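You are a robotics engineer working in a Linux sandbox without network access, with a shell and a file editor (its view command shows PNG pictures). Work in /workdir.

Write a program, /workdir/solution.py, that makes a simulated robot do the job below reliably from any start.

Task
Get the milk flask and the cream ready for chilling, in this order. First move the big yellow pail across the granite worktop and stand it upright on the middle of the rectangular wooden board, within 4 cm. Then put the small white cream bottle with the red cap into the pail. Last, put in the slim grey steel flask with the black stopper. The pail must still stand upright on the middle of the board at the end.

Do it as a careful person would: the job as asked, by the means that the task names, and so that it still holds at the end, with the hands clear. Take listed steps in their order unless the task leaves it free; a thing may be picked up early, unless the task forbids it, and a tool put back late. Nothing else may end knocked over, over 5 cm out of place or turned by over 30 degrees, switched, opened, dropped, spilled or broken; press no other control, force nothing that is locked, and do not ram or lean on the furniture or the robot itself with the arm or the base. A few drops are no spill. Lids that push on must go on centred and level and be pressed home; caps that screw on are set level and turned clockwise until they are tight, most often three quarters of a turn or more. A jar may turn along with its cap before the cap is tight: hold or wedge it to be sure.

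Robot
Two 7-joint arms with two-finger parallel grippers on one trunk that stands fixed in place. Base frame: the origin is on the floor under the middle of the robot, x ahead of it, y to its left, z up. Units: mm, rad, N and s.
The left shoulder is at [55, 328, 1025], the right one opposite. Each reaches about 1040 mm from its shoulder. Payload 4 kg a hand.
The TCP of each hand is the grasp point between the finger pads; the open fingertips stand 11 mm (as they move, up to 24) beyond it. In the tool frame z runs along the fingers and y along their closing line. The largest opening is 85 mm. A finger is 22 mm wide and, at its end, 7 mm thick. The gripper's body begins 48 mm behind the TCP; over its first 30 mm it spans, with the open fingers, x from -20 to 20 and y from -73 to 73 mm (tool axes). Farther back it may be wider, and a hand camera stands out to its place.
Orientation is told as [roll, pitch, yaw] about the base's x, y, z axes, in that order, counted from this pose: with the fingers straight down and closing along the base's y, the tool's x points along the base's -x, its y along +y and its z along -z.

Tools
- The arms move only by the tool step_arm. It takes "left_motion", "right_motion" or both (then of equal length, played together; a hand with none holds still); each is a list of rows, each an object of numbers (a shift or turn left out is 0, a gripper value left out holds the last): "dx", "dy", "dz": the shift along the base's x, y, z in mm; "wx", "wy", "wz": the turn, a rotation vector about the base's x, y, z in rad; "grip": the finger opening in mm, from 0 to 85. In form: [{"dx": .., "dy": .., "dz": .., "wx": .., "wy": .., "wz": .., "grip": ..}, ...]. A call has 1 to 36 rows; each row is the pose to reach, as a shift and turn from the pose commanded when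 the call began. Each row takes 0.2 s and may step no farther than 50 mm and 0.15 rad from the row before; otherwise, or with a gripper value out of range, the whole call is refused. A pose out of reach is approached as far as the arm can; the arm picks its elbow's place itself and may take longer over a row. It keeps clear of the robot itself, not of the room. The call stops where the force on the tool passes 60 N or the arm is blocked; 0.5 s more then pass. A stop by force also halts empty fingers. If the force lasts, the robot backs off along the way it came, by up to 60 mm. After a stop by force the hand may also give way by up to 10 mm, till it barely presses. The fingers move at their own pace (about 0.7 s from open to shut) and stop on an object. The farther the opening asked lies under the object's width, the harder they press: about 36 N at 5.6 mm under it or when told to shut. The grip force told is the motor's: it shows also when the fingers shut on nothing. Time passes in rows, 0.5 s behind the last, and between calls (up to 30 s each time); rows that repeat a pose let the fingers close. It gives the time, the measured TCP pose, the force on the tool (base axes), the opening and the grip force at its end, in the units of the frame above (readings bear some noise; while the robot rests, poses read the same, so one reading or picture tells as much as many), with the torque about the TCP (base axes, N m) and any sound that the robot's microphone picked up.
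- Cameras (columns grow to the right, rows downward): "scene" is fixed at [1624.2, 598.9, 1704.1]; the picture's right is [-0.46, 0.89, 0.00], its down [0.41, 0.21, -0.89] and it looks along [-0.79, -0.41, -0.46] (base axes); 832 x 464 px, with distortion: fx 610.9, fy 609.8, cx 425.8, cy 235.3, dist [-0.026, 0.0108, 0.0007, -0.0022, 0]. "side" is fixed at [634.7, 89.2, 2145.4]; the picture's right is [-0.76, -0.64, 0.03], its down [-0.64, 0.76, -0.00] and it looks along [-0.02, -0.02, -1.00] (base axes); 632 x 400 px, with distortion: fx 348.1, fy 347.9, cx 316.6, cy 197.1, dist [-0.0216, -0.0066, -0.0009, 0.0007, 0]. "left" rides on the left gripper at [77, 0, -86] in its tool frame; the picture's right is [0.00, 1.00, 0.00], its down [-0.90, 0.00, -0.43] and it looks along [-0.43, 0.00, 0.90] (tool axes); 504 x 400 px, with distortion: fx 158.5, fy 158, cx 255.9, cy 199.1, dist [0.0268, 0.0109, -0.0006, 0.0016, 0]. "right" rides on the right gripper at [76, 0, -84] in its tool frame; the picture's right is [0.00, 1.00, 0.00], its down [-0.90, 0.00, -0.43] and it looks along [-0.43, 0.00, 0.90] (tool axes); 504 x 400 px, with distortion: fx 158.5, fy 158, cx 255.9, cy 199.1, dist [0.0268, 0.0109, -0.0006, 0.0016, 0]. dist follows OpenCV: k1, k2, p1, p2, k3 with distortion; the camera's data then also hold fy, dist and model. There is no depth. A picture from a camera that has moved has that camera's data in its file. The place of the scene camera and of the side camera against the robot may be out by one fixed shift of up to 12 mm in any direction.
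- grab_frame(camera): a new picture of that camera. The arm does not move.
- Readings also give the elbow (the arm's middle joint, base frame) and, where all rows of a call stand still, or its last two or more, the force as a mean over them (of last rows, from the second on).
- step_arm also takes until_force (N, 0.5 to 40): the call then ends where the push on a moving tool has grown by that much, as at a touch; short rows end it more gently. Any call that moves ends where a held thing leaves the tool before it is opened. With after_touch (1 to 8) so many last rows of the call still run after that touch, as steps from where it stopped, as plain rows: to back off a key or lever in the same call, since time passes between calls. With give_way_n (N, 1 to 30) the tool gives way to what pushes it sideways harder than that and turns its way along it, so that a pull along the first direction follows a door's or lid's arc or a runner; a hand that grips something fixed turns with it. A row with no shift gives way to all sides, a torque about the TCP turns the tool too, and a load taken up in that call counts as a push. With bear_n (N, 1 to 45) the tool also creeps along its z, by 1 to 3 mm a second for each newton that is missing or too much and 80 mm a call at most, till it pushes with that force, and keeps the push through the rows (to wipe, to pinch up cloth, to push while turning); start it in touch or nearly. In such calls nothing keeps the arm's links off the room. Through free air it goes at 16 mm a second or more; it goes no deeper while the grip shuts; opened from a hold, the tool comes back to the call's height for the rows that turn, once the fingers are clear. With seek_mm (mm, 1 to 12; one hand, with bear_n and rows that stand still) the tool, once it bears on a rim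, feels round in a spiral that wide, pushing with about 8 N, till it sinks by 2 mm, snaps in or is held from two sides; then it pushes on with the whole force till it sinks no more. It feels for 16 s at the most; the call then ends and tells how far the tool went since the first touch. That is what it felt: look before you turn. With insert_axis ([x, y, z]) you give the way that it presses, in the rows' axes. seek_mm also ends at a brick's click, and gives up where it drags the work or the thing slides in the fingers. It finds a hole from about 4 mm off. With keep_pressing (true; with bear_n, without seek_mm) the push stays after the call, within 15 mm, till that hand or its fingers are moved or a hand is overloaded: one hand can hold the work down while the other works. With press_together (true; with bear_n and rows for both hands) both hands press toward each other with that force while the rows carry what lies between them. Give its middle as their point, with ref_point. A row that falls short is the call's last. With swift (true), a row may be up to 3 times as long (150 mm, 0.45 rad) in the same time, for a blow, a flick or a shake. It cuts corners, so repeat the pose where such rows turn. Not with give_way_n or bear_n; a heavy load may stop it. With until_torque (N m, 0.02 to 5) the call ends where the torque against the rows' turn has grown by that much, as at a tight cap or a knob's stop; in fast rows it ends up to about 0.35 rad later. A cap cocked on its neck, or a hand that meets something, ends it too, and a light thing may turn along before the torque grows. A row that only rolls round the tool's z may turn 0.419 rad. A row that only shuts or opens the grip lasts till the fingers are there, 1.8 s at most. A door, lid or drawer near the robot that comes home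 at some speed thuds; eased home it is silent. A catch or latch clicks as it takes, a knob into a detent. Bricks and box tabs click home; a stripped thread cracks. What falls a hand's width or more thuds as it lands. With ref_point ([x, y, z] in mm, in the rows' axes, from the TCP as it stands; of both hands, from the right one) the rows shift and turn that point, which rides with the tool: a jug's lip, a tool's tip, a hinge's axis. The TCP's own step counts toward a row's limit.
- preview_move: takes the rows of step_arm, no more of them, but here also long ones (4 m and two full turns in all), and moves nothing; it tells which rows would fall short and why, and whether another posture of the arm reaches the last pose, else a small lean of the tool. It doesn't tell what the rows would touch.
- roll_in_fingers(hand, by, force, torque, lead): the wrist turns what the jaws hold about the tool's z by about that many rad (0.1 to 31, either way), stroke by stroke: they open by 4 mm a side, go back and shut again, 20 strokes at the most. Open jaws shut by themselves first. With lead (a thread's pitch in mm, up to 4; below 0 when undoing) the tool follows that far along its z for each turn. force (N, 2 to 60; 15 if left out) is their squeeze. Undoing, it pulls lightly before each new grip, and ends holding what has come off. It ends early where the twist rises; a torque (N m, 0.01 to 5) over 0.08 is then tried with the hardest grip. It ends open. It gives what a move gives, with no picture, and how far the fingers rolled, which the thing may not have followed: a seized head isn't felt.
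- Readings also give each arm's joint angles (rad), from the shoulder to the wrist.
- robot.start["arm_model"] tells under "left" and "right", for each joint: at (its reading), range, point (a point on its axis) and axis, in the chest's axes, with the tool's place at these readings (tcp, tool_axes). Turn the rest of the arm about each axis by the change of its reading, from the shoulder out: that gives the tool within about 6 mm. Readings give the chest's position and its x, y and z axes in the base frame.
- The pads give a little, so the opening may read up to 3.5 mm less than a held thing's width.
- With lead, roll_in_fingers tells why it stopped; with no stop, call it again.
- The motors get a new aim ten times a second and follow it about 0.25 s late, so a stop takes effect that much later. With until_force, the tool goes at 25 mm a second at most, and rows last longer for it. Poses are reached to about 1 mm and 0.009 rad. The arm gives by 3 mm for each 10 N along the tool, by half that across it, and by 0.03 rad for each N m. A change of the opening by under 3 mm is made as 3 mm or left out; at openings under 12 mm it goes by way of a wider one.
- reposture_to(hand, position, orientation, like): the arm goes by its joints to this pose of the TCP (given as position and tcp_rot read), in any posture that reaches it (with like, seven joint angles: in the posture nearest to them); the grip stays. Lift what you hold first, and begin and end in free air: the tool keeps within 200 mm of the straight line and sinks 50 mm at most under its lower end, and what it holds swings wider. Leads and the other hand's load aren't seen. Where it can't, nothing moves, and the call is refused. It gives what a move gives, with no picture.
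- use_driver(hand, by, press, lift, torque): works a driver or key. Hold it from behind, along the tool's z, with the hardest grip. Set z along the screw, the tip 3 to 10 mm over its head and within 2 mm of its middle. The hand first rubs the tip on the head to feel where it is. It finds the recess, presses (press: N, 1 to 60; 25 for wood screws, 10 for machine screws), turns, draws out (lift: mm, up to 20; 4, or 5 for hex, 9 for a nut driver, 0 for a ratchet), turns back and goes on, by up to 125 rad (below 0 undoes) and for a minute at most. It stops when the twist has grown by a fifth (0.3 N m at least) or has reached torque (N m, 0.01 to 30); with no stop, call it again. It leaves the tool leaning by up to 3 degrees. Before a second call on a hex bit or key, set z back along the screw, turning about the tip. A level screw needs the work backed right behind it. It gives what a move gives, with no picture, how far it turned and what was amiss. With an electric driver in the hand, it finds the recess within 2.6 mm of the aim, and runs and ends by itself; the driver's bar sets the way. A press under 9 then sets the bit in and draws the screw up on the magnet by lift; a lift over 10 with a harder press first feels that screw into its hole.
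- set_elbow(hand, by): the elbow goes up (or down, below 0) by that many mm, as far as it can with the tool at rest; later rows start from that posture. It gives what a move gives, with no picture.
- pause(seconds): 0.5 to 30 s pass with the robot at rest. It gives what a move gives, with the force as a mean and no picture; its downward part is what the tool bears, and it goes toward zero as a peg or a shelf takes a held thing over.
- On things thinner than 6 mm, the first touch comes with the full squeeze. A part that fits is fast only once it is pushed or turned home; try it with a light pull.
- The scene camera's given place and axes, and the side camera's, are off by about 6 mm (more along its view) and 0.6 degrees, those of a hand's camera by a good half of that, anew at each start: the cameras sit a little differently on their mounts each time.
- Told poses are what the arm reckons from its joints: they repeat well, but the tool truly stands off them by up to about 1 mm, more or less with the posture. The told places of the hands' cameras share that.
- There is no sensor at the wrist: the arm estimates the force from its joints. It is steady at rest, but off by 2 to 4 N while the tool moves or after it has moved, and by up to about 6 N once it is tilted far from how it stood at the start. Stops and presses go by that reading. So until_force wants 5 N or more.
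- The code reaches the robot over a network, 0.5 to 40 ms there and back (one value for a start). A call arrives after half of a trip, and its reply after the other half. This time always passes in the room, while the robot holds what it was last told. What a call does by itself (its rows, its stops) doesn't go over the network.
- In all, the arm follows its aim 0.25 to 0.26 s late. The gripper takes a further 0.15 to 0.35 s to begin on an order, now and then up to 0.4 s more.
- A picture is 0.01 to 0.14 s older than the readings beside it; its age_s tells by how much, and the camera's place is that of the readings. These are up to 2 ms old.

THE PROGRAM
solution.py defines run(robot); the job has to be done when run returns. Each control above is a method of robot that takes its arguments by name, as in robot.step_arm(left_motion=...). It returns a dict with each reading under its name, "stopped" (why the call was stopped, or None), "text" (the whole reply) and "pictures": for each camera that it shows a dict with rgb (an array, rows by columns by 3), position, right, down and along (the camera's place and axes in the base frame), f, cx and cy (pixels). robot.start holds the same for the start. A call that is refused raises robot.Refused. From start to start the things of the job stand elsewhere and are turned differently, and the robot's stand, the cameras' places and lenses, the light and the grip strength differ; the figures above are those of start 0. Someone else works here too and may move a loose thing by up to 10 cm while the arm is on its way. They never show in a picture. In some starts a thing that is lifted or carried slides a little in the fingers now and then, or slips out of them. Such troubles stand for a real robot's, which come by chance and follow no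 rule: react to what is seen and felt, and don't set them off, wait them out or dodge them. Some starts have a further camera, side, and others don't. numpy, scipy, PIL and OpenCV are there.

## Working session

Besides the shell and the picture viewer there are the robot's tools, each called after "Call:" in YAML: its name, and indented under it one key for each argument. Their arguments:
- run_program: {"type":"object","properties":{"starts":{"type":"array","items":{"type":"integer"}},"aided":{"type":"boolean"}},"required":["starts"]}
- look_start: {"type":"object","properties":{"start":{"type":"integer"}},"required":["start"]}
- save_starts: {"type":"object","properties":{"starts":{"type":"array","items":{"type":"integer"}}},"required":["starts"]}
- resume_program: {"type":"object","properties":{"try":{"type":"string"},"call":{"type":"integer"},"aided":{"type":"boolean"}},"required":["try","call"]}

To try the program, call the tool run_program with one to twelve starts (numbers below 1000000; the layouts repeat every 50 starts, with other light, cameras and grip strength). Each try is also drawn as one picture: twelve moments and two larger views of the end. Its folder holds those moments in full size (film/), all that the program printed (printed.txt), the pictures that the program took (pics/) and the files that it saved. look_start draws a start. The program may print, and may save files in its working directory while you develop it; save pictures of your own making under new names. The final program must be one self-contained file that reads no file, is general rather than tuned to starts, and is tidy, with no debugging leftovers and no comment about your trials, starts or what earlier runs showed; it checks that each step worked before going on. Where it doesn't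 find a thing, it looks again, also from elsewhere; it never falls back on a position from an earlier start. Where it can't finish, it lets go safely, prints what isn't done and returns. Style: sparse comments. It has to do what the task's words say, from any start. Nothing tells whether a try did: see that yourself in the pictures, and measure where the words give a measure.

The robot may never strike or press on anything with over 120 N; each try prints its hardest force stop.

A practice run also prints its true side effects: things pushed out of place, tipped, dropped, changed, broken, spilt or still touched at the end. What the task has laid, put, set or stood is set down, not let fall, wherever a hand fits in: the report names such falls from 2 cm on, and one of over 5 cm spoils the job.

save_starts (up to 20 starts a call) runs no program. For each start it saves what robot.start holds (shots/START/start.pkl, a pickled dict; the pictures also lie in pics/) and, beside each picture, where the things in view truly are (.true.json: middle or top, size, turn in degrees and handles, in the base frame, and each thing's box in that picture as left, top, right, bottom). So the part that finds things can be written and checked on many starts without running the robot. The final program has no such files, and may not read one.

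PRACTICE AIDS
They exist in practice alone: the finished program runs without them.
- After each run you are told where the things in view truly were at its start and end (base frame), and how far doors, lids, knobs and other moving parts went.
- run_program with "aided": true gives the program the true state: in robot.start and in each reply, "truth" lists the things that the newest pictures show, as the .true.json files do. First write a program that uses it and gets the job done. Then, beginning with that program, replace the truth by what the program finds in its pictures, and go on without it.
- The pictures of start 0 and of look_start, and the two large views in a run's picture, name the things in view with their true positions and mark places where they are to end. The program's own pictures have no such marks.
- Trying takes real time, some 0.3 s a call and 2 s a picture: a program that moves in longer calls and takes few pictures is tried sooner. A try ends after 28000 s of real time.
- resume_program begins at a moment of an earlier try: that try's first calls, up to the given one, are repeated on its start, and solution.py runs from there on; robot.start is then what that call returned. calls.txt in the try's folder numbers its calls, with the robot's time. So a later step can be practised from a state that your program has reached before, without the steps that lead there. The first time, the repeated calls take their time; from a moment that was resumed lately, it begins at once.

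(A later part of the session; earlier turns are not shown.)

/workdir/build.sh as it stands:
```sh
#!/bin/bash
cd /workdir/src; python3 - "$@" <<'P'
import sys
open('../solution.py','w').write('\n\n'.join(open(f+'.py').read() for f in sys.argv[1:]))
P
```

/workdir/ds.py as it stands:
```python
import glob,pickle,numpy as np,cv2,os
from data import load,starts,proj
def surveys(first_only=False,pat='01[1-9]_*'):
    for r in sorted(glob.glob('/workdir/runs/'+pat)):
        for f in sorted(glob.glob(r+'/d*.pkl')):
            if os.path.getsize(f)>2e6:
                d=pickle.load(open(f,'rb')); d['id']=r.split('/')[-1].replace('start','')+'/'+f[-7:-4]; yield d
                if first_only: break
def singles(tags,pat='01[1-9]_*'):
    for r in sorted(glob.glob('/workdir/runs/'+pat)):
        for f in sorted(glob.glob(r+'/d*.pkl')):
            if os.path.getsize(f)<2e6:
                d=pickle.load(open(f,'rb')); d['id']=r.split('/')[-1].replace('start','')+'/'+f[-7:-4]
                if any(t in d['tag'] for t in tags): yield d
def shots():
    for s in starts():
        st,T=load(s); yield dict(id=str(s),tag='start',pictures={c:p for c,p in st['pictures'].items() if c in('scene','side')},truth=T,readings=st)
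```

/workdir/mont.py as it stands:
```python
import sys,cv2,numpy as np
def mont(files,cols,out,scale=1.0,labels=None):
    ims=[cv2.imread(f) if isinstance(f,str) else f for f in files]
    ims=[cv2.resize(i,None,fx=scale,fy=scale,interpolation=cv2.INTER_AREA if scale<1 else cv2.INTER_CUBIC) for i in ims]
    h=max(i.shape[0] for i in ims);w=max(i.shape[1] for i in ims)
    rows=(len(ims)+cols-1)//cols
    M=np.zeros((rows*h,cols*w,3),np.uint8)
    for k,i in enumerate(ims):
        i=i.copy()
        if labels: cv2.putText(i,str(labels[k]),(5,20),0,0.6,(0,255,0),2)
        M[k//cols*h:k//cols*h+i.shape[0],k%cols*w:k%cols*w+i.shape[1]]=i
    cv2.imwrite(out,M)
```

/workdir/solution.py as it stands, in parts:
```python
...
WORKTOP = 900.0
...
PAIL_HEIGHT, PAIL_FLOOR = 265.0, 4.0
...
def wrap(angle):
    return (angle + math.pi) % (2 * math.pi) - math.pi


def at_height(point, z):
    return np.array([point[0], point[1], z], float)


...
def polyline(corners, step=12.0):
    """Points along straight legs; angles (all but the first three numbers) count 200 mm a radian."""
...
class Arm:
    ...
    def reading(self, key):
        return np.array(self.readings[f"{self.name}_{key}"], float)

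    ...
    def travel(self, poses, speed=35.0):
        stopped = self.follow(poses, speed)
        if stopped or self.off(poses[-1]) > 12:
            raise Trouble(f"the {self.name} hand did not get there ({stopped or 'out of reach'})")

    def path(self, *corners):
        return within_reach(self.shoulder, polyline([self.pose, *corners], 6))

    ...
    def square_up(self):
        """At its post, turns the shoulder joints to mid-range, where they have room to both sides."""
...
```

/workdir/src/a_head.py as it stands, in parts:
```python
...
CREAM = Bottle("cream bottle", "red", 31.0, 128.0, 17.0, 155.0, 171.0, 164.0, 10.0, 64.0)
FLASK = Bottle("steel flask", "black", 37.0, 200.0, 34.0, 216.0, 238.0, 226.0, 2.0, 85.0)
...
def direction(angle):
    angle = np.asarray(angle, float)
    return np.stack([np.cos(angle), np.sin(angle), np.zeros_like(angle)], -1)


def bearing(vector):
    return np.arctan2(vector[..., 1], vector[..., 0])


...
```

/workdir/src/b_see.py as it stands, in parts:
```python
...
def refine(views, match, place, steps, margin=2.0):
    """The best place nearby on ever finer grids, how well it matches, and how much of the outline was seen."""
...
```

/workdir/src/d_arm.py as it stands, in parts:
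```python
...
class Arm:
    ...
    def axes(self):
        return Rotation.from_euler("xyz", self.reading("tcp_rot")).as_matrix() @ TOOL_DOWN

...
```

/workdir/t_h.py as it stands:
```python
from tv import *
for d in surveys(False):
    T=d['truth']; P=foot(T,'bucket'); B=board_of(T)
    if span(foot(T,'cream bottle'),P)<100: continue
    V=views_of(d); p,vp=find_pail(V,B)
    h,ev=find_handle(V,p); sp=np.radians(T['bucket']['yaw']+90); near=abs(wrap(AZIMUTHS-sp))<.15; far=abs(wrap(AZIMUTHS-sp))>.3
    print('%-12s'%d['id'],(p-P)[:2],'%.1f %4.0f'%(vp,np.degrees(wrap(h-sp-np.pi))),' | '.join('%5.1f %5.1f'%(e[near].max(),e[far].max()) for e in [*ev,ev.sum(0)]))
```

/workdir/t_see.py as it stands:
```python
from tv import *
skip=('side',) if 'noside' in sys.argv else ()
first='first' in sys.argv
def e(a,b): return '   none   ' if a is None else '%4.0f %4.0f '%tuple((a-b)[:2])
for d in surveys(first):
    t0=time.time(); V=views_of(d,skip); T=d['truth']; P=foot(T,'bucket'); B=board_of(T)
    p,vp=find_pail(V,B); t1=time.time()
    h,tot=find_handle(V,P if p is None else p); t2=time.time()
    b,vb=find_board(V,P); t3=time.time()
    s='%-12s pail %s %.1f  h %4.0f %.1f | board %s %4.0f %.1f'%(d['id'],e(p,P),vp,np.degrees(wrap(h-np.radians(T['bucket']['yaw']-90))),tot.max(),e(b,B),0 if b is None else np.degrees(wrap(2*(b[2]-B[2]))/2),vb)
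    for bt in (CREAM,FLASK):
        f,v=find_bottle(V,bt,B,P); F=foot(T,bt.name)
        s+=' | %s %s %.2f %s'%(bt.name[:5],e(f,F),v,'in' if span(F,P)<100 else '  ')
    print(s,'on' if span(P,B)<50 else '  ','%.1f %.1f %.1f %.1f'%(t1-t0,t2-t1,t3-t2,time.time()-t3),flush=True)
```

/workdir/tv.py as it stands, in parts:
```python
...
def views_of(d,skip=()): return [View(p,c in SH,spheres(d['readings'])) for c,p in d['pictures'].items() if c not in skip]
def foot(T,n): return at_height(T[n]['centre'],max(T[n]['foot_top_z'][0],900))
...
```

```bash
cd /workdir; (python3 t_see.py > o1.txt &  python3 t_see.py noside > o2.txt; wait); grep -v /001 o1.txt | cut -c1-13,41-130
```

```text
011_0/010     9.3 | board   -1   -1     2 0.9 | cream   -3   -2  2.49    | steel   -2   -0  2.08    on 
011_0/017     9.1 | board   -1   -1     2 0.9 | cream   -3   -2  2.57    | steel   -3   -0  2.15    on 
011_0/024     8.3 | board   -1   -1     2 0.8 | cream   -3   -2  2.69    | steel   -2   -0  2.13    on 
011_0/032     9.3 | board   -3    1     1 0.9 | cream   -3   -2  2.55    | steel   -2   -0  2.10    on 
011_0/043     8.1 | board   -2   -0     2 0.8 | cream   -9    1  1.32 in | steel   -4   -1  2.27    on 
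011_0/054     8.7 | board   -2   -1     2 0.9 | cream   -9    1  1.14 in | steel   -8    0  0.45 in on 
011_21/010    8.1 | board   -3    5     2 1.1 | cream   -1    3  2.76    | steel   -1    2  2.04    on 
011_21/021    7.4 | board   -2    5     2 1.3 | cream   -5    1  1.30 in | steel   -1    2  2.04    on 
011_21/032    6.9 | board   -3    5     2 1.3 | cream   -4    1  1.37 in | steel   -1    2  1.37 in on 
012_17/010    4.6 | board    3    7    -0 1.8 | cream    3    6  2.03    | steel    4   -0  1.87    on 
012_17/021    4.4 | board    3    7    -0 1.8 | cream   -3   13  0.68 in | steel    3   -0  1.87    on 
012_17/032    4.0 | board    3    7    -1 1.8 | cream   -6   12  0.73 in | steel  -10   12  0.96 in on 
012_2/010     5.9 | board   -0    2     1 1.6 | cream   -1   -1  1.79    | steel   -2   -2  1.61    on 
012_2/021     5.9 | board   -1    2     1 1.6 | cream  -12    6  0.96 in | steel   -2   -1  1.61    on 
012_2/032     5.9 | board   -1    1     1 1.6 | cream  -12    6  0.92 in | steel   -1   -2  1.24    on 
012_2/043     6.4 | board   -1    1     1 1.6 | cream  -12    6  0.94 in | steel   -3   -2  1.18 in on 
012_35/010    7.4 | board    2   -1     2 1.0 | cream   14    2  1.72    | steel    7    3  1.46    on 
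012_35/017    7.8 | board    0   -2     1 1.0 | cream   12    2  1.69    | steel    7    3  1.43    on 
012_35/028    9.2 | board    2   -0     1 1.0 | cream    3   -3  2.40    | steel    7    3  1.46    on 
012_35/039    7.5 | board    1   -3     1 1.1 | cream    6   11  0.70 in | steel    7    2  1.44    on 
012_35/050    7.6 | board    0   -2     1 1.1 | cream    6   11  0.70 in | steel    2   -3  1.96    on 
012_35/061    8.4 | board    0   -2     1 1.3 | cream    7   11  0.70 in | steel   -3   -3  0.28 in on 
012_4/010     9.1 | board   -4   -0     1 0.7 | cream   -6   -1  2.10    | steel   -7    1  1.71    on 
012_4/021     9.1 | board   -3   -0     1 1.1 | cream   -6   -1  0.89 in | steel   -8    1  1.73    on 
012_4/032     9.1 | board   -3   -0     1 0.9 | cream   -6   -1  0.86 in | steel   -6   -1  2.17    on 
012_4/043     9.1 | board   -3   -1     1 1.0 | cream   -7    1  0.95 in | steel   -5   -2  1.37 in on 
012_47/010    9.1 | board   -1   -2     0 1.3 | cream    5    2  1.57    | steel    2   -0  1.78    on 
012_47/021    9.5 | board   -2   -3     0 1.4 | cream   -3   -4  1.95    | steel    2   -0  1.76    on 
012_47/032    9.6 | board   -3   -3     0 1.4 | cream   -7    7  0.35 in | steel    2   -0  1.78    on 
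012_47/043    9.8 | board   -3   -3     0 1.4 | cream   -9    5  0.39 in | steel    1    1  1.52    on 
012_47/054    9.4 | board   -3   -3     0 1.4 | cream   -9    6  0.39 in | steel   -5   -6  0.90 in on 
013_13/010    7.4 | board   -3   11     1 1.5 | cream   -4    4  1.90    | steel   -3    3  1.24    on 
013_18/010    9.8 | board   -1    5     1 1.5 | cream    5    0  1.89    | steel    1    1  1.75    on 
013_18/021    9.7 | board    0    5     1 1.5 | cream    1    4  2.02    | steel    2    1  1.74    on 
013_18/031    10.0 | board   -0    5     1 1.5 | cream   -3    7  0.75 in | steel    2    1  1.80    on
013_18/041    10.4 | board   -0    5     1 1.5 | cream   -2   10  0.80 in | steel   -1    5  1.54 in on
013_25/010    6.4 | board   -6    6     1 0.9 | cream   -2    3  2.16    | steel   -4    3  1.77    on 
013_25/021    5.6 | board   -7    7     2 1.1 | cream   -4    4  2.54    | steel   -4    3  1.98    on 
013_25/032    7.3 | board   -6    7     2 1.1 | cream   -5    2  1.97    | steel   -4    2  2.02    on 
013_25/042    6.6 | board   -5    8     2 1.0 | cream  -30   11  0.47 in | steel   -4    3  2.06    on 
013_25/052    6.4 | board   -6    7     2 1.2 | cream  -30   11  0.62 in | steel  -13    6  1.69 in on 
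013_33/012    4.5 | board   -1   -4     1 1.7 | cream    0    0  2.56    | steel   -1   -1  1.95       
013_33/021    8.3 | board    1    7     2 1.4 | cream    0    1  2.36    | steel   -1   -1  1.98    on 
013_33/031    8.9 | board   -1    6     2 1.4 | cream  -15   10  0.69 in | steel   -1   -1  1.97    on 
013_33/042    9.8 | board    1    7     3 1.4 | cream  -12    7  0.69 in | steel   -3   -2  1.00    on 
013_33/052    8.0 | board    2    8     2 1.4 | cream  -10    8  0.83 in | steel   -5    8  0.42 in on 
013_35/010    8.9 | board    4   -1     2 1.0 | cream   14    1  1.82    | steel    9    4  1.50    on 
013_35/021    9.3 | board    3   -1     2 1.0 | cream    3   -3  2.50    | steel    9    4  1.53    on 
013_35/031    7.5 | board    4   -1     2 1.2 | cream    6   11  0.44 in | steel    9    5  1.53    on 
013_35/042    7.4 | board    3   -1     2 1.3 | cream    6   11  0.47 in | steel    2   -2  2.22    on 
013_35/052    7.7 | board    4   -1     2 1.4 | cream    5   12  0.40 in | steel   -3   -3  0.19 in on 
013_43/012    5.8 | board   -7   -4     0 2.0 | cream   -6   -1  2.36    | steel   -4   -2  1.93       
013_43/021    8.7 | board   -5   -3    -0 1.5 | cream   -5   -0  1.76    | steel   -4   -2  1.86    on 
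013_43/031    8.1 | board   -6   -3     0 1.5 | cream  -12   -2  0.74 in | steel   -5   -1  1.89    on 
013_43/041    8.6 | board   -6   -3    -0 1.5 | cream  -25    3  0.84 in | steel  -11   -5  1.34 in on 
013_48/010    5.2 | board   -3    2    -0 1.2 | cream   -2   -7  2.02    | steel   -2    4  0.93    on 
013_48/021    5.2 | board   -5    2     0 1.2 | cream   -4    3  2.47    | steel   -3    5  1.06    on 
013_48/032    5.3 | board   -4    2     0 1.3 | cream   -4    1  1.91    | steel   -3    6  1.07    on 
013_48/042    4.8 | board   -4    2    -0 1.2 | cream   -3    2  0.75 in | steel   -3    6  1.04    on 
013_48/052    4.8 | board   -3    1    -1 1.3 | cream   -1    2  0.66 in | steel   -6    0  0.72 in on 
013_9/010     9.7 | board   -0    4     2 1.5 | cream    3    1  1.83    | steel    2   -2  1.48    on 
013_9/020     9.1 | board    0    4     2 1.5 | cream   -8   -7  0.44 in | steel    0   -2  1.51    on 
013_9/030     9.0 | board    1    4     2 1.5 | cream  -30   22  0.47 in | steel  -15   10  1.30 in on 
```

```bash
cd /workdir && python3 - <<'E'
import re
for l in open('o2.txt'):
    p=l.split('|'); bad='none' in l
    try:
        a=p[0].split(); b=p[1].split(); c=p[2].split(); s=p[3].split()
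        bad|= abs(float(a[6]))>10 or float(a[4])<1.2 or max(abs(float(x)) for x in a[2:4]+b[1:3]+c[1:3]+s[1:3])>14 or float(b[4])<.6 or (float(c[3])<.9 and 'in' not in c) or (float(s[3])<.8 and 'in' not in s)
    except Exception: bad=True
    if bad: print(l[:128])
E
```

```text
012_17/021   pail    0    7  1.8  h    6 4.4 | board    3    7    -0 1.4 | cream    none    0.02 in | steel    4   -1  1.18    o
012_17/032   pail   -0    5  1.8  h    6 4.1 | board    3    7    -1 1.4 | cream  -21   24  0.12 in | steel  -10   12  0.52 in o
012_2/043    pail   -2   -3  1.9  h    0 6.4 | board   -1    1     1 1.2 | cream  -16    6  0.27 in | steel   -3   -2  1.08 in o
012_35/010   pail   -2   -4  1.9  h    1 7.2 | board    2   -1     2 1.1 | cream   15    2  1.09    | steel    7    1  0.89    o
012_35/039   pail   -1   -4  1.5  h    7 7.2 | board    1   -3     1 1.1 | cream    none    0.00 in | steel    6    0  0.87    o
012_35/050   pail   -1   -3  1.6  h  -80 3.4 | board    0   -2     1 1.2 | cream    none    0.00 in | steel    2   -3  1.42    o
012_35/061   pail   -1   -3  1.7  h    4 8.4 | board    0   -2     1 1.3 | cream    none    0.00 in | steel -461 -773  0.49 in o
012_47/032   pail   -4   -6  1.7  h   -1 9.6 | board   -3   -3     0 1.4 | cream    none    -0.24 in | steel    2   -0  1.14    
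012_47/043   pail   -4   -5  1.7  h   -1 9.8 | board   -3   -3     0 1.4 | cream    none    -0.20 in | steel    2    1  1.41    
012_47/054   pail   -4   -5  1.7  h   -1 9.3 | board   -3   -3     0 1.4 | cream    none    -0.12 in | steel   -5   -6  1.07 in 
013_18/031   pail   -1    5  1.7  h   -1 10.0 | board   -0    5     1 1.2 | cream  -14   15  0.17 in | steel    1    1  1.34    
013_25/001   pail   -6   -1  1.6  h    5 4.2 | board   -4    6     1 1.1 | cream   -3    3  1.78    | steel   -9    5  0.60     
013_25/042   pail   -6    1  1.6  h    1 6.7 | board   -5    8     2 0.7 | cream    none    -0.07 in | steel   -4    3  1.48    
013_25/052   pail   -6    1  1.7  h    1 5.6 | board   -6    7     2 0.9 | cream  -30   10  0.11 in | steel  -13    6  1.02 in o
013_33/031   pail    0    6  1.6  h   -2 9.0 | board   -1    6     2 0.9 | cream  -16   11  0.13 in | steel   -1   -1  1.62    o
013_33/042   pail   -0    6  1.7  h   -2 9.8 | board    1    7     2 0.9 | cream  -16   10  0.14 in | steel   -3   -3  1.07    o
013_33/052   pail    0    6  1.7  h   -2 7.9 | board    3    9     2 1.0 | cream  -11    8  0.29 in | steel -552 -190  0.36 in o
013_35/001   pail    2   -6  1.8  h    1 8.1 | board    7    2     1 1.2 | cream   15    0  1.22    | steel   10    3  0.88     
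013_35/010   pail   -2   -4  1.7  h   -1 7.8 | board    4   -1     2 1.1 | cream   15    0  1.22    | steel    9    3  0.93    o
013_35/031   pail   -1   -4  1.8  h   -1 7.5 | board    4   -1     2 1.1 | cream    none    -0.24 in | steel    9    3  0.95    
013_35/042   pail   -0   -4  1.5  h    2 7.4 | board    4   -1     2 1.3 | cream    none    -0.20 in | steel    2   -2  1.63    
013_35/052   pail   -1   -4  1.7  h    2 7.7 | board    4   -1     2 1.3 | cream    none    0.00 in | steel -349 -784  0.37 in o
013_43/041   pail   -8   -5  1.8  h    2 5.3 | board   -6   -3    -0 1.3 | cream  -25    3  0.32 in | steel  -11   -5  1.17 in o
013_48/042   pail   -6   -2  1.7  h    5 4.8 | board   -4    2    -0 1.0 | cream  -16    8  0.11 in | steel   -3    6  0.93    o
013_48/052   pail   -6   -1  1.7  h    5 4.8 | board   -4    0    -1 1.1 | cream    none    0.02 in | steel   -6    0  0.89 in o
013_9/010    pail    0   -1  1.7  h   -4 6.8 | board    0    4     2 1.5 | cream    3    1  1.31    | steel    3   -1  0.78    o
013_9/020    pail    1   -1  1.7  h   -4 6.0 | board    0    5     2 1.4 | cream    none    -0.08 in | steel    2   -1  0.82    
013_9/030    pail    1   -1  1.7  h   -4 5.2 | board    1    5     2 1.5 | cream    none    -0.03 in | steel  -15   10  1.00 in 
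```

```bash
cd /workdir && cat > t_tr.py <<'E'
from tv import *
rng=np.random.default_rng(0)
last=None
for d in singles(sys.argv[1:]):
    T=d['truth']; P=foot(T,'bucket'); v=views_of(d)[0]; arm=list(d['pictures'])[0]
    off=np.array([*rng.uniform(-12,12,2),0])
    if 'track cream' in d['tag'] or 'track steel' in d['tag']:
        b=CREAM if 'cream' in d['tag'] else FLASK; F=foot(T,b.name)
        m=functools.partial(cap_match,bottle=b,pail=P)
        f,sc,w=refine([v],m,F+off,(5,5,0))
    else:
        F=P; f,sc,w=refine([v],pail_match,F+off,(6,6,0))
    h=bearing(v.axes[:,0])+np.pi/2; e=f-F
    key=(d['id'][:-4],d['tag'])
    if key!=last: print('\n%-7s %-5s'%(key[0],arm),d['id'][-3:],end=' ')
    last=key
    print('[%3.0f %3.0f  %.2f %.2f]'%(e@direction(h),e@direction(h+np.pi/2),sc,w),end=' ')
E
python3 t_tr.py 'track pail' > o1.txt & python3 t_tr.py 'track cream' >o2.txt; wait; cat o1.txt o2.txt;  python3 t_tr.py 'track steel'
```

```text
011_0   left  002 [  1  -2  0.76 0.64] [  1  -3  0.74 0.56] [  2  -4  0.76 0.44] 
011_21  left  002 [  1   2  0.89 0.63] [  1   1  0.84 0.52] [  2   2  0.72 0.43] 
012_17  left  002 [ -1   8  0.71 0.56] [ -2   5  0.75 0.51] [ -6   5  0.81 0.41] 
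012_2   left  002 [  2  -4  0.79 0.61] [  3  -4  0.88 0.54] [  2  -5  0.84 0.46] 
012_35  left  002 [  2  -6  0.82 0.54] [  5  -7  0.87 0.53] [  3  -7  0.85 0.46] 
012_4   left  002 [ -0  -4  0.77 0.60] [ -1  -4  0.80 0.53] [ -2  -4  0.84 0.46] 
012_47  left  002 [ -1  -8  0.81 0.54] [ -0  -9  0.85 0.52] [  1  -8  0.86 0.44] 
013_13  right 002 [ -1   0  0.67 0.65] [ -0  -2  0.69 0.56] [ -3  -3  0.61 0.46] 
013_18  left  002 [  4   2  0.55 0.67] [  5   2  0.58 0.56] [  6   3  0.57 0.46] 
013_25  left  002 [ -4  -1  0.70 0.64] [ -3  -2  0.60 0.56] [ -2  -3  0.64 0.46] 
013_33  left  013 [  2  -1  0.55 0.66] [  4   1  0.50 0.57] [  5   2  0.53 0.46] 
013_35  left  002 [  3  -7  0.82 0.59] [  3  -7  0.86 0.55] [  3  -7  0.86 0.45] 
013_43  left  013 [ -2  -1  0.75 0.64] [ -4   0  0.65 0.53] [ -8   2  0.58 0.43] 
013_48  left  002 [ -7  -4  0.81 0.64] [ -5  -4  0.82 0.55] [ -5  -2  0.69 0.46] 
013_9   left  002 [ -3   5  0.70 0.64] [ -7   5  0.63 0.52] [ -7   5  0.56 0.42] 
011_0   left  011 [ -3   0  0.99 1.00] [ -3  -0  0.99 1.00] [ -3  -0  0.99 1.00] [ -2  -0  0.71 0.99] [ -4  -0  0.99 1.00] [ -3  -0  0.99 1.00] [ -3  -0  0.99 1.00] [ -3  -0  0.71 1.00] [ -3  -1  0.99 1.00] [ -3  -1  0.99 1.00] [ -3  -1  0.99 1.00] [ -2  -1  0.71 0.98] [ -3  -0  0.99 1.00] [ -3  -0  0.99 1.00] [ -3  -0  0.99 1.00] [ -2   0  0.76 1.00] 
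011_21  left  011 [ -0   1  0.98 1.00] [ -1  -0  0.99 1.00] [ -1  -0  0.99 1.00] [ -2  -1  0.99 1.00] 
012_17  left  011 [  2   3  0.98 1.00] [  2   2  0.98 1.00] [  3   2  0.93 1.00] [  3   2  0.57 0.99] 
012_2   left  011 [  2  -3  0.98 1.00] [  2  -3  0.99 1.00] [  2  -3  0.99 1.00] [  2  -3  0.81 0.97] 
012_35  right 011 [  6   1  0.98 1.00] [  6   0  0.98 1.00] [  6   0  0.96 1.00] [  6  -0  0.81 1.00] [  6   1  0.98 1.00] [  6   0  0.98 1.00] [  7   0  0.97 1.00] [  6  -0  0.85 1.00] [  2  -4  0.98 1.00] [  2  -3  0.99 1.00] [  2  -3  0.99 1.00] [  3  -3  0.79 0.97] 
012_4   left  011 [ -2  -3  0.99 1.00] [ -1  -1  0.99 1.00] [ -2  -2  0.99 1.00] [ -1  -1  0.89 0.99] 
012_47  right 011 [  1   3  0.99 1.00] [  0   3  0.99 1.00] [  1   2  0.98 1.00] [  1   3  0.98 0.97] [ -3  -7  0.99 1.00] [ -2  -6  0.99 1.00] [ -1  -7  0.97 1.00] [ -1  -6  0.95 0.84] 
013_18  right 012 [  1  -1  0.98 1.00] [  1  -1  0.99 1.00] [ -1  -1  0.99 1.00] [ -2  -3  0.91 0.96] [ -1   5  0.99 1.00] [ -1   5  0.99 1.00] [ -1   5  0.99 1.00] [ -1   5  0.86 0.90] 
013_25  right 023 [ -1   3  0.99 1.00] [ -0   2  0.99 1.00] [  0   2  0.97 1.00] [ -1   1  0.99 0.99] [ -5   1  0.98 1.00] [ -5   0  0.99 1.00] [ -6   0  0.99 1.00] [ -5   0  0.94 0.99] 
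013_33  left  003 [  1   4  0.99 1.00] [  1   2  0.99 1.00] [  2   3  0.98 1.00] [  1   1  0.93 1.00] [ -2   4  0.99 1.00] [ -1   4  0.99 1.00] [ -1   3  0.99 1.00] [ -0   2  0.85 0.99] 
013_35  right 012 [  6   0  0.98 1.00] [  7   1  0.99 1.00] [  7   0  0.96 1.00] [  6   0  0.80 1.00] [  2  -3  0.98 1.00] [  2  -4  0.99 1.00] [  3  -4  0.96 1.00] [  4  -3  0.90 0.96] 
013_43  left  003 [ -4  -6  0.99 1.00] [ -4  -6  0.99 1.00] [ -2  -6  0.95 1.00] [ -2  -6  0.72 0.87] [ -2  -5  0.99 1.00] [ -2  -5  0.99 1.00] [ -3  -6  0.99 1.00] [ -2  -5  0.92 0.90] 
013_48  right 023 [ -1   3  0.99 1.00] [ -0   2  0.98 1.00] [ -0   2  0.98 1.00] [ -1   1  0.99 1.00] [ -4  -0  0.99 1.00] [ -4  -0  0.99 1.00] [ -5  -0  0.99 1.00] [ -4   0  0.84 1.00] 
013_9   left  011 [ -2  -0  0.97 1.00] [ -2  -0  0.96 1.00] [ -2  -1  0.90 1.00] [ -1  -1  0.55 0.99] 
011_0   right 044 [  5  -1  0.75 1.00] [  5  -1  0.70 1.00] [  6  -2  0.65 1.00] [  4  -4  0.76 0.60] 
011_21  left  022 [ -1   2  0.91 1.00] [ -2   0  0.80 1.00] [ -0   0  0.82 1.00] [ -2  -1  0.90 0.50] 
012_17  right 022 [  2   2  0.84 1.00] [  3   1  0.94 1.00] [ -0   0  0.96 1.00] [ -1   1  0.87 0.54] 
012_2   right 022 [  2  -0  0.80 1.00] [  1  -1  0.87 1.00] [ -0  -0  0.94 1.00] [ -0   1  0.91 0.51] [ -2  -3  0.75 1.00] [ -1  -3  0.86 1.00] [  0  -3  0.95 1.00] [ -0  -3  0.96 0.55] 
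012_35  right 040 [  8  -0  0.81 1.00] [  6  -0  0.86 1.00] [  5   0  0.95 1.00] [  4   1  0.86 0.58] [  1  -2  0.80 1.00] [  2  -2  0.79 1.00] [  1  -2  0.84 1.00] [  3  -2  0.96 0.60] 
012_4   right 022 [ -1   0  0.81 1.00] [ -0  -0  0.82 1.00] [ -2  -0  0.89 1.00] [ -2   0  0.93 0.49] [ -2  -1  0.82 1.00] [ -2  -0  0.79 1.00] [ -3  -1  0.96 1.00] [ -1  -1  0.95 0.51] 
012_47  right 033 [  3   2  0.89 1.00] [  3   2  0.94 1.00] [  1   2  0.98 1.00] [ -1   2  0.94 0.52] [ -4  -6  0.72 1.00] [ -2  -4  0.71 1.00] [ -3  -7  0.77 0.98] [ -2  -7  0.95 0.55] 
013_18  right 032 [ -1   1  0.73 1.00] [  2  -1  0.79 1.00] [ -0  -0  0.90 1.00] [ -2  -0  0.97 0.50] 
013_25  left  012 [ -7   2  0.80 1.00] [ -6   1  0.81 1.00] [ -7   1  0.90 1.00] [ -8   3  0.98 0.44] [ -6   2  0.78 1.00] [ -5   2  0.81 1.00] [ -7   1  0.93 1.00] [ -6   1  0.97 0.46] 
013_33  right 033 [ -2  -1  0.77 1.00] [ -2  -2  0.86 1.00] [ -3  -2  0.94 1.00] [ -1  -2  0.99 0.49] [ -1   3  0.80 1.00] [ -0   3  0.83 1.00] [ -4   3  0.96 1.00] [ -3   2  0.93 0.48] 
013_35  right 033 [  8   0  0.85 1.00] [  7  -0  0.87 1.00] [  5   1  0.96 1.00] [  3   0  0.89 0.57] [  1  -5  0.82 1.00] [  1  -4  0.84 1.00] [ -1  -4  0.93 1.00] [  3  -5  0.99 0.60] 
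013_43  left  032 [ -5  -5  0.69 1.00] [ -2  -4  0.76 1.00] [ -3  -4  0.89 1.00] [ -5  -8  0.88 0.51] 
013_48  right 012 [ -2   3  0.74 1.00] [ -1   3  0.73 1.00] [ -2   2  0.84 1.00] [ -4   3  0.81 0.50] [ -1   2  0.88 1.00] [ -1   1  0.82 1.00] [  1   1  0.84 1.00] [ -3  -2  0.92 0.47] 
013_9   right 021 [  3  -2  0.45 1.00] [  1  -0  0.68 1.00] [  0  -1  0.71 1.00] [  1  -1  0.86 0.56] 
```

```bash
cd /workdir
cat > src/x_cal.py <<'E'
import pickle
def run(robot):
    r = dict(robot.start); arms = [Arm(robot, n, r) for n in ('left', 'right')]
    for arm in arms:
        out = []
        def snap(p=None):
            p = p or robot.grab_frame(camera=arm.name)['pictures'][arm.name]
            out.append(dict(pictures={arm.name: p}, readings={k: v for k, v in r.items() if k not in ('pictures', 'truth', 'text')}))
        snap(robot.start['pictures'][arm.name])
        self = arm
        start = np.array([*self.reading("position"), bearing(self.axes[:, 0]), math.pi / 2, 0.0])
        raised = np.array([*at_height(start, WORKTOP + PAIL_HEIGHT + 70), *start[3:]])
        self.travel(polyline([start, raised])); snap()
        joint, way = self.reading("joint angles")[6], np.sign(self.model["axis"][6][2])
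        spins = wrap(self.post[3] - start[3]) + 2 * math.pi * np.array([-1, 0, 1])
        spin = spins[np.abs(joint + way * spins).argmin()]
        for a in (0, .5):
            self.travel(polyline([raised + [0, 0, 0, spin * part, 0, 0] for part in np.linspace(a, a + .5, 3)]), 40); snap()
        self.travel(polyline([raised + [0, 0, 0, spin, 0, 0], self.post]), 40)
        self.square_up(); snap()
        for roll in (1.3, -1.3):
            self.travel(self.path(self.post + [0, 0, 0, 0, 0, roll]), 40); snap()
        pickle.dump(out, open(f'c_{arm.name}.pkl', 'wb'))
E
cp solution.py solution_aided_stub.py; ./build.sh a_head c_plan d_arm x_cal; python3 -c "import cv2; print(cv2.__version__, cv2.SIFT_create)"
```

```text
4.12.0 <built-in function SIFT_create>
```

Call:
run_program:
  starts: [35,47,43,25,18,17,21,48]
  aided: true

```text
start 35: the program ran to its end; ended at 53 s after 26 calls; force stops 0; side effects: none; picture: runs/014_start35/film.png
truly, at the start (base frame, mm): bucket middle [713.0, 332.0, 1032.0], turned -136.0 degrees; wooden board middle [976.0, 166.0, 908.0], turned 134.0 degrees; cream bottle middle [875.0, -379.0, 984.0], turned -155.0 degrees; pail top [713.0, 332.0, 904.0], turned -136.0 degrees; steel flask middle [944.0, -289.0, 1017.0], turned 9.0 degrees; bucket handle middle [621.0, 427.0, 1138.0], turned to 93.0 degrees (shut 93.0, open -93.0); black scarf middle [298.0, 617.0, 946.0], its own corners [[289.0, 798.0, 903.0], [174.0, 631.0, 846.0], [308.0, 495.0, 851.0], [468.0, 597.0, 906.0]], 46% lying open; oven temperature knob middle [514.0, -412.0, 792.0], turned to 0.0 degrees (shut 0.0, open 255.0); oven function knob middle [415.0, -508.0, 792.0], turned to 0.0 degrees (shut 0.0, open 120.0);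 oven timer knob middle [610.0, -319.0, 792.0], turned to 0.0 degrees (shut 0.0, open 240.0); front left burner knob middle [317.0, -603.0, 792.0], turned to 0.0 degrees (shut 0.0, open 180.0)
truly, at the end (base frame, mm): bucket middle [713.0, 332.0, 1032.0], turned -136.0 degrees; wooden board middle [976.0, 166.0, 908.0], turned 134.0 degrees; cream bottle middle [875.0, -379.0, 984.0], turned -155.0 degrees; pail top [713.0, 332.0, 904.0], turned -136.0 degrees; steel flask middle [944.0, -289.0, 1017.0], turned 9.0 degrees; bucket handle middle [621.0, 427.0, 1138.0], turned to 93.0 degrees (shut 93.0, open -93.0)
truly, parts that move: bucket handle turns from 93 (shut) to -93 (open) degrees: 93 at the start, 93 to 93 on the way, 93 at the end; oven temperature knob turns from 0 (shut) to 255 (open) degrees: 0 at the start, 0 to 0 on the way, 0 at the end; oven function knob turns from 0 (shut) to 120 (open) degrees: 0 at the start, 0 to 0 on the way, 0 at the end; oven timer knob turns from 0 (shut) to 240 (open) degrees: 0 at the start, 0 to 0 on the way, 0 at the end; front left burner knob turns from 0 (shut) to 180 (open) degrees: 0 at the start, 0 to 0 on the way, 0 at the end

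start 47: the program ran to its end; ended at 52 s after 26 calls; force stops 0; side effects: none; picture: runs/014_start47/film.png
truly, at the start (base frame, mm): bucket middle [731.0, 268.0, 1032.0], turned -141.0 degrees; wooden board middle [924.0, 64.0, 908.0], turned -141.0 degrees; cream bottle middle [953.0, -106.0, 984.0], turned 146.0 degrees; pail top [731.0, 268.0, 904.0], turned -141.0 degrees; steel flask middle [879.0, -480.0, 1017.0], turned -173.0 degrees; bucket handle middle [647.0, 371.0, 1138.0], turned to 93.0 degrees (shut 93.0, open -93.0); black scarf middle [342.0, 588.0, 946.0], its own corners [[348.0, 769.0, 903.0], [219.0, 613.0, 846.0], [341.0, 466.0, 851.0], [509.0, 554.0, 906.0]], 46% lying open; oven temperature knob middle [469.0, -456.0, 792.0], turned to 0.0 degrees (shut 0.0, open 255.0); oven timer knob middle [573.0, -371.0, 792.0], turned to 0.0 degrees (shut 0.0, open 240.0); oven function knob middle [362.0, -543.0, 792.0], turned to 0.0 degrees (shut 0.0, open 120.0); linen cloth middle [463.0, 699.0, 915.0], its own corners [[374.0, 1076.0, 901.0], [120.0, 786.0, 901.0], [506.0, 309.0, 901.0], [791.0, 552.0, 905.0]], 73% lying open; spectacles middle [447.0, 795.0, 982.0], turned -167.0 degrees
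truly, at the end (base frame, mm): bucket middle [731.0, 268.0, 1032.0], turned -141.0 degrees; wooden board middle [924.0, 64.0, 908.0], turned -141.0 degrees; cream bottle middle [953.0, -106.0, 984.0], turned 146.0 degrees; pail top [731.0, 268.0, 904.0], turned -141.0 degrees; steel flask middle [879.0, -480.0, 1017.0], turned -173.0 degrees; bucket handle middle [647.0, 371.0, 1138.0], turned to 93.0 degrees (shut 93.0, open -93.0)
truly, parts that move: bucket handle turns from 93 (shut) to -93 (open) degrees: 93 at the start, 93 to 93 on the way, 93 at the end; oven temperature knob turns from 0 (shut) to 255 (open) degrees: 0 at the start, 0 to 0 on the way, 0 at the end; oven timer knob turns from 0 (shut) to 240 (open) degrees: 0 at the start, 0 to 0 on the way, 0 at the end; oven function knob turns from 0 (shut) to 120 (open) degrees: 0 at the start, 0 to 0 on the way, 0 at the end

start 43: the program ran to its end; ended at 52 s after 26 calls; force stops 0; side effects: none; picture: runs/014_start43/film.png
truly, at the start (base frame, mm): bucket middle [613.0, 404.0, 1032.0], turned -46.0 degrees; wooden board middle [858.0, 265.0, 908.0], turned -128.0 degrees; cream bottle middle [989.0, 168.0, 984.0], turned -125.0 degrees; pail top [613.0, 404.0, 904.0], turned -46.0 degrees; steel flask middle [803.0, -77.0, 1017.0], turned -74.0 degrees; bucket handle middle [518.0, 312.0, 1138.0], turned to 93.0 degrees (shut 93.0, open -93.0); oven function knob middle [439.0, -448.0, 792.0], turned to 0.0 degrees (shut 0.0, open 120.0); oven temperature knob middle [524.0, -340.0, 792.0], turned to 0.0 degrees (shut 0.0, open 255.0); front left burner knob middle [354.0, -554.0, 792.0], turned to 0.0 degrees (shut 0.0, open 180.0); black scarf middle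 [178.0, 652.0, 946.0], its own corners [[145.0, 831.0, 903.0], [53.0, 651.0, 846.0], [203.0, 533.0, 851.0], [349.0, 655.0, 906.0]], 46% lying open; oven timer knob middle [608.0, -235.0, 792.0], turned to 0.0 degrees (shut 0.0, open 240.0); back left burner knob middle [304.0, -617.0, 792.0], turned to 0.0 degrees (shut 0.0, open 180.0)
truly, at the end (base frame, mm): bucket middle [613.0, 404.0, 1032.0], turned -46.0 degrees; wooden board middle [858.0, 265.0, 908.0], turned -128.0 degrees; cream bottle middle [989.0, 168.0, 984.0], turned -125.0 degrees; pail top [613.0, 404.0, 904.0], turned -46.0 degrees; steel flask middle [803.0, -77.0, 1017.0], turned -74.0 degrees; bucket handle middle [518.0, 312.0, 1138.0], turned to 93.0 degrees (shut 93.0, open -93.0)
truly, parts that move: bucket handle turns from 93 (shut) to -93 (open) degrees: 93 at the start, 93 to 93 on the way, 93 at the end; oven function knob turns from 0 (shut) to 120 (open) degrees: 0 at the start, 0 to 0 on the way, 0 at the end; oven temperature knob turns from 0 (shut) to 255 (open) degrees: 0 at the start, 0 to 0 on the way, 0 at the end; front left burner knob turns from 0 (shut) to 180 (open) degrees: 0 at the start, 0 to 0 on the way, 0 at the end; oven timer knob turns from 0 (shut) to 240 (open) degrees: 0 at the start, 0 to 0 on the way, 0 at the end; back left burner knob turns from 0 (shut) to 180 (open) degrees: 0 at the start, 0 to 0 on the way, 0 at the end

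start 25: the program ran to its end; ended at 48 s after 26 calls; force stops 0; side effects: none; picture: runs/014_start25/film.png
truly, at the start (base frame, mm): bucket middle [632.0, 370.0, 1032.0], turned -134.0 degrees; wooden board middle [867.0, 136.0, 908.0], turned -151.0 degrees; cream bottle middle [816.0, -329.0, 984.0], turned -146.0 degrees; pail top [632.0, 370.0, 904.0], turned -134.0 degrees; steel flask middle [710.0, -116.0, 1017.0], turned -121.0 degrees; bucket handle middle [537.0, 462.0, 1138.0], turned to 93.0 degrees (shut 93.0, open -93.0); oven temperature knob middle [460.0, -381.0, 792.0], turned to 0.0 degrees (shut 0.0, open 255.0); oven function knob middle [364.0, -480.0, 792.0], turned to 0.0 degrees (shut 0.0, open 120.0); oven timer knob middle [553.0, -284.0, 792.0], turned to 0.0 degrees (shut 0.0, open 240.0); black scarf middle [208.0, 640.0, 946.0], its own corners [[192.0, 821.0, 903.0], [83.0, 650.0, 846.0], [222.0, 519.0, 851.0], [378.0, 626.0, 906.0]], 46% lying open; steel flask stopper middle [710.0, -116.0, 1127.0], turned -121.0 degrees; front left burner knob middle [270.0, -578.0, 792.0], turned to 0.0 degrees (shut 0.0, open 180.0); lid middle [816.0, -329.0, 1063.0], turned -146.0 degrees
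truly, at the end (base frame, mm): bucket middle [632.0, 370.0, 1032.0], turned -134.0 degrees; wooden board middle [867.0, 136.0, 908.0], turned -151.0 degrees; cream bottle middle [816.0, -329.0, 984.0], turned -146.0 degrees; pail top [632.0, 370.0, 904.0], turned -134.0 degrees; steel flask middle [710.0, -116.0, 1017.0], turned -121.0 degrees; bucket handle middle [537.0, 462.0, 1138.0], turned to 93.0 degrees (shut 93.0, open -93.0); steel flask stopper middle [710.0, -116.0, 1127.0], turned -121.0 degrees; lid middle [816.0, -329.0, 1063.0], turned -146.0 degrees
truly, parts that move: bucket handle turns from 93 (shut) to -93 (open) degrees: 93 at the start, 93 to 93 on the way, 93 at the end; oven temperature knob turns from 0 (shut) to 255 (open) degrees: 0 at the start, 0 to 0 on the way, 0 at the end; oven function knob turns from 0 (shut) to 120 (open) degrees: 0 at the start, 0 to 0 on the way, 0 at the end; oven timer knob turns from 0 (shut) to 240 (open) degrees: 0 at the start, 0 to 0 on the way, 0 at the end; front left burner knob turns from 0 (shut) to 180 (open) degrees: 0 at the start, 0 to 0 on the way, 0 at the end

start 18: the program ran to its end; ended at 45 s after 25 calls; force stops 0; side effects: none; picture: runs/014_start18/film.png
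truly, at the start (base frame, mm): bucket middle [638.0, 264.0, 1032.0], turned -138.0 degrees; wooden board middle [839.0, 69.0, 908.0], turned -138.0 degrees; cream bottle middle [791.0, -389.0, 984.0], turned -151.0 degrees; pail top [638.0, 264.0, 904.0], turned -138.0 degrees; steel flask middle [702.0, -330.0, 1017.0], turned -82.0 degrees; bucket handle middle [549.0, 363.0, 1138.0], turned to 93.0 degrees (shut 93.0, open -93.0); steel flask stopper middle [702.0, -330.0, 1127.0], turned -82.0 degrees; lid middle [791.0, -389.0, 1063.0], turned -151.0 degrees; black scarf middle [235.0, 566.0, 946.0], its own corners [[233.0, 748.0, 903.0], [111.0, 586.0, 846.0], [239.0, 445.0, 851.0], [403.0, 540.0, 906.0]], 46% lying open; oven timer knob middle [508.0, -381.0, 792.0], turned to 0.0 degrees (shut 0.0, open 240.0); oven temperature knob middle [408.0, -470.0, 792.0], turned to 0.0 degrees (shut 0.0, open 255.0); linen cloth middle [351.0, 683.0, 915.0], its own corners [[245.0, 1055.0, 901.0], [5.0, 754.0, 901.0], [411.0, 295.0, 901.0], [685.0, 551.0, 905.0]], 73% lying open; bombilla straw middle [685.0, 540.0, 990.0], turned 64.0 degrees; spectacles middle [331.0, 778.0, 982.0], turned -164.0 degrees; steel mate cup middle [690.0, 560.0, 945.0], turned -138.0 degrees
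truly, at the end (base frame, mm): bucket middle [638.0, 264.0, 1032.0], turned -138.0 degrees; wooden board middle [839.0, 69.0, 908.0], turned -138.0 degrees; cream bottle middle [791.0, -389.0, 984.0], turned -151.0 degrees; pail top [638.0, 264.0, 904.0], turned -138.0 degrees; steel flask middle [702.0, -330.0, 1017.0], turned -82.0 degrees; bucket handle middle [549.0, 363.0, 1138.0], turned to 93.0 degrees (shut 93.0, open -93.0); steel flask stopper middle [702.0, -330.0, 1127.0], turned -82.0 degrees; lid middle [791.0, -389.0, 1063.0], turned -151.0 degrees
truly, parts that move: bucket handle turns from 93 (shut) to -93 (open) degrees: 93 at the start, 93 to 93 on the way, 93 at the end; oven timer knob turns from 0 (shut) to 240 (open) degrees: 0 at the start, 0 to 0 on the way, 0 at the end; oven temperature knob turns from 0 (shut) to 255 (open) degrees: 0 at the start, 0 to 0 on the way, 0 at the end

start 17: the program ran to its end; ended at 52 s after 26 calls; force stops 0; side effects: none; picture: runs/014_start17/film.png
truly, at the start (base frame, mm): bucket middle [590.0, 217.0, 1032.0], turned 37.0 degrees; wooden board middle [838.0, 13.0, 908.0], turned 38.0 degrees; cream bottle middle [687.0, -265.0, 984.0], turned 45.0 degrees; pail top [590.0, 217.0, 904.0], turned 37.0 degrees; steel flask middle [788.0, -476.0, 1017.0], turned 167.0 degrees; lid middle [687.0, -265.0, 1063.0], turned 45.0 degrees; black scarf middle [248.0, 580.0, 946.0], its own corners [[255.0, 762.0, 903.0], [125.0, 606.0, 846.0], [247.0, 459.0, 851.0], [415.0, 546.0, 906.0]], 46% lying open; oven timer knob middle [476.0, -379.0, 792.0], turned to 0.0 degrees (shut 0.0, open 240.0); oven temperature knob middle [372.0, -463.0, 792.0], turned to 0.0 degrees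 (shut 0.0, open 255.0); bucket handle middle [670.0, 112.0, 1138.0], turned to 93.0 degrees (shut 93.0, open -93.0); oven function knob middle [265.0, -550.0, 792.0], turned to 0.0 degrees (shut 0.0, open 120.0); linen cloth middle [370.0, 692.0, 915.0], its own corners [[281.0, 1068.0, 901.0], [27.0, 779.0, 901.0], [411.0, 301.0, 901.0], [697.0, 544.0, 905.0]], 73% lying open; bombilla straw middle [696.0, 533.0, 990.0], turned 61.0 degrees; spectacles middle [354.0, 788.0, 982.0], turned -167.0 degrees; steel mate cup middle [703.0, 553.0, 945.0], turned -141.0 degrees; steel flask stopper middle [788.0, -476.0, 1127.0], turned 167.0 degrees
truly, at the end (base frame, mm): bucket middle [590.0, 217.0, 1032.0], turned 37.0 degrees; wooden board middle [838.0, 13.0, 908.0], turned 38.0 degrees; cream bottle middle [687.0, -265.0, 984.0], turned 45.0 degrees; pail top [590.0, 217.0, 904.0], turned 37.0 degrees; steel flask middle [788.0, -476.0, 1017.0], turned 167.0 degrees; lid middle [687.0, -265.0, 1063.0], turned 45.0 degrees; bucket handle middle [670.0, 112.0, 1138.0], turned to 93.0 degrees (shut 93.0, open -93.0); steel flask stopper middle [788.0, -476.0, 1127.0], turned 167.0 degrees
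truly, parts that move: oven timer knob turns from 0 (shut) to 240 (open) degrees: 0 at the start, 0 to 0 on the way, 0 at the end; oven temperature knob turns from 0 (shut) to 255 (open) degrees: 0 at the start, 0 to 0 on the way, 0 at the end; bucket handle turns from 93 (shut) to -93 (open) degrees: 93 at the start, 93 to 93 on the way, 93 at the end; oven function knob turns from 0 (shut) to 120 (open) degrees: 0 at the start, 0 to 0 on the way, 0 at the end

start 21: the program ran to its end; ended at 48 s after 26 calls; force stops 0; side effects: none; picture: runs/014_start21/film.png
truly, at the start (base frame, mm): bucket middle [266.0, 658.0, 1032.0], turned -6.0 degrees; wooden board middle [590.0, 664.0, 908.0], turned -115.0 degrees; cream bottle middle [734.0, 384.0, 984.0], turned 3.0 degrees; pail top [266.0, 658.0, 904.0], turned -6.0 degrees; steel flask middle [982.0, 307.0, 1017.0], turned 25.0 degrees; bucket handle middle [253.0, 526.0, 1138.0], turned to 93.0 degrees (shut 93.0, open -93.0); bombilla straw middle [120.0, 950.0, 990.0], turned 108.0 degrees; steel mate cup middle [111.0, 968.0, 945.0], turned -94.0 degrees; white napkin middle [302.0, 1011.0, 905.0], its own corners [[196.0, 1061.0, 901.0], [236.0, 916.0, 909.0], [408.0, 963.0, 909.0], [370.0, 1107.0, 900.0]], 98% lying open; yerba tin lid middle [72.0, 1050.0, 973.0], turned -94.0 degrees; yerba tin middle [72.0, 1050.0, 938.0], turned -94.0 degrees; letter rack middle [147.0, 1115.0, 1281.0], turned -94.0 degrees; service charge bill middle [155.0, 1114.0, 1296.0], its own corners [[134.0, 1171.0, 1256.0], [126.0, 1061.0, 1256.0], [178.0, 1057.0, 1336.0], [185.0, 1167.0, 1336.0]], 61% lying open; water bill middle [157.0, 1114.0, 1300.0], its own corners [[133.0, 1171.0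, 1256.0], [125.0, 1061.0, 1256.0], [182.0, 1057.0, 1344.0], [190.0, 1167.0, 1344.0]], 63% lying open; back left burner knob middle [598.0, -322.0, 792.0], turned to 0.0 degrees (shut 0.0, open 180.0); centre burner knob middle [592.0, -402.0, 792.0], turned to 0.0 degrees (shut 0.0, open 180.0)
truly, at the end (base frame, mm): bucket middle [266.0, 658.0, 1032.0], turned -6.0 degrees; wooden board middle [590.0, 664.0, 908.0], turned -115.0 degrees; cream bottle middle [734.0, 384.0, 984.0], turned 3.0 degrees; pail top [266.0, 658.0, 904.0], turned -6.0 degrees; steel flask middle [982.0, 307.0, 1017.0], turned 25.0 degrees; bucket handle middle [253.0, 526.0, 1138.0], turned to 93.0 degrees (shut 93.0, open -93.0); kettle lid middle [764.0, -446.0, 1050.0], turned 66.0 degrees
truly, parts that move: bucket handle turns from 93 (shut) to -93 (open) degrees: 93 at the start, 93 to 93 on the way, 93 at the end; back left burner knob turns from 0 (shut) to 180 (open) degrees: 0 at the start, 0 to 0 on the way, 0 at the end; centre burner knob turns from 0 (shut) to 180 (open) degrees: 0 at the start, 0 to 0 on the way, 0 at the end; front left burner knob turns from 0 (shut) to 180 (open) degrees: 0 at the start, 0 to 0 on the way, 0 at the end; back right burner knob turns from 0 (shut) to 180 (open) degrees: 0 at the start, 0 to 0 on the way, 0 at the end

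start 48: the program ran to its end; ended at 45 s after 25 calls; force stops 0; side effects: none; picture: runs/014_start48/film.png
truly, at the start (base frame, mm): bucket middle [667.0, 272.0, 1032.0], turned 128.0 degrees; wooden board middle [866.0, 45.0, 908.0], turned -135.0 degrees; cream bottle middle [833.0, -272.0, 984.0], turned 45.0 degrees; pail top [667.0, 272.0, 904.0], turned 128.0 degrees; steel flask middle [721.0, -274.0, 1017.0], turned -143.0 degrees; steel flask stopper middle [721.0, -274.0, 1127.0], turned -143.0 degrees; black scarf middle [276.0, 582.0, 946.0], its own corners [[274.0, 763.0, 903.0], [152.0, 602.0, 846.0], [280.0, 460.0, 851.0], [444.0, 555.0, 906.0]], 46% lying open; oven timer knob middle [546.0, -366.0, 792.0], turned to 0.0 degrees (shut 0.0, open 240.0); lid middle [833.0, -272.0, 1063.0], turned 45.0 degrees; oven temperature knob middle [446.0, -455.0, 792.0], turned to 0.0 degrees (shut 0.0, open 255.0); bucket handle middle [771.0, 354.0, 1138.0], turned to 93.0 degrees (shut 93.0, open -93.0); linen cloth middle [392.0, 699.0, 915.0], its own corners [[287.0, 1071.0, 901.0], [46.0, 771.0, 901.0], [451.0, 310.0, 901.0], [725.0, 565.0, 905.0]], 73% lying open; oven function knob middle [343.0, -547.0, 792.0], turned to 0.0 degrees (shut 0.0, open 120.0); spectacles middle [372.0, 794.0, 982.0], turned -164.0 degrees
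truly, at the end (base frame, mm): bucket middle [667.0, 272.0, 1032.0], turned 128.0 degrees; wooden board middle [866.0, 45.0, 908.0], turned -135.0 degrees; cream bottle middle [833.0, -272.0, 984.0], turned 45.0 degrees; pail top [667.0, 272.0, 904.0], turned 128.0 degrees; steel flask middle [721.0, -274.0, 1017.0], turned -143.0 degrees; steel flask stopper middle [721.0, -274.0, 1127.0], turned -143.0 degrees; bucket handle middle [771.0, 354.0, 1138.0], turned to 93.0 degrees (shut 93.0, open -93.0); lid middle [833.0, -272.0, 1063.0], turned 45.0 degrees
truly, parts that move: oven timer knob turns from 0 (shut) to 240 (open) degrees: 0 at the start, 0 to 0 on the way, 0 at the end; oven temperature knob turns from 0 (shut) to 255 (open) degrees: 0 at the start, 0 to 0 on the way, 0 at the end; bucket handle turns from 93 (shut) to -93 (open) degrees: 93 at the start, 93 to 93 on the way, 93 at the end; oven function knob turns from 0 (shut) to 120 (open) degrees: 0 at the start, 0 to 0 on the way, 0 at the end
```

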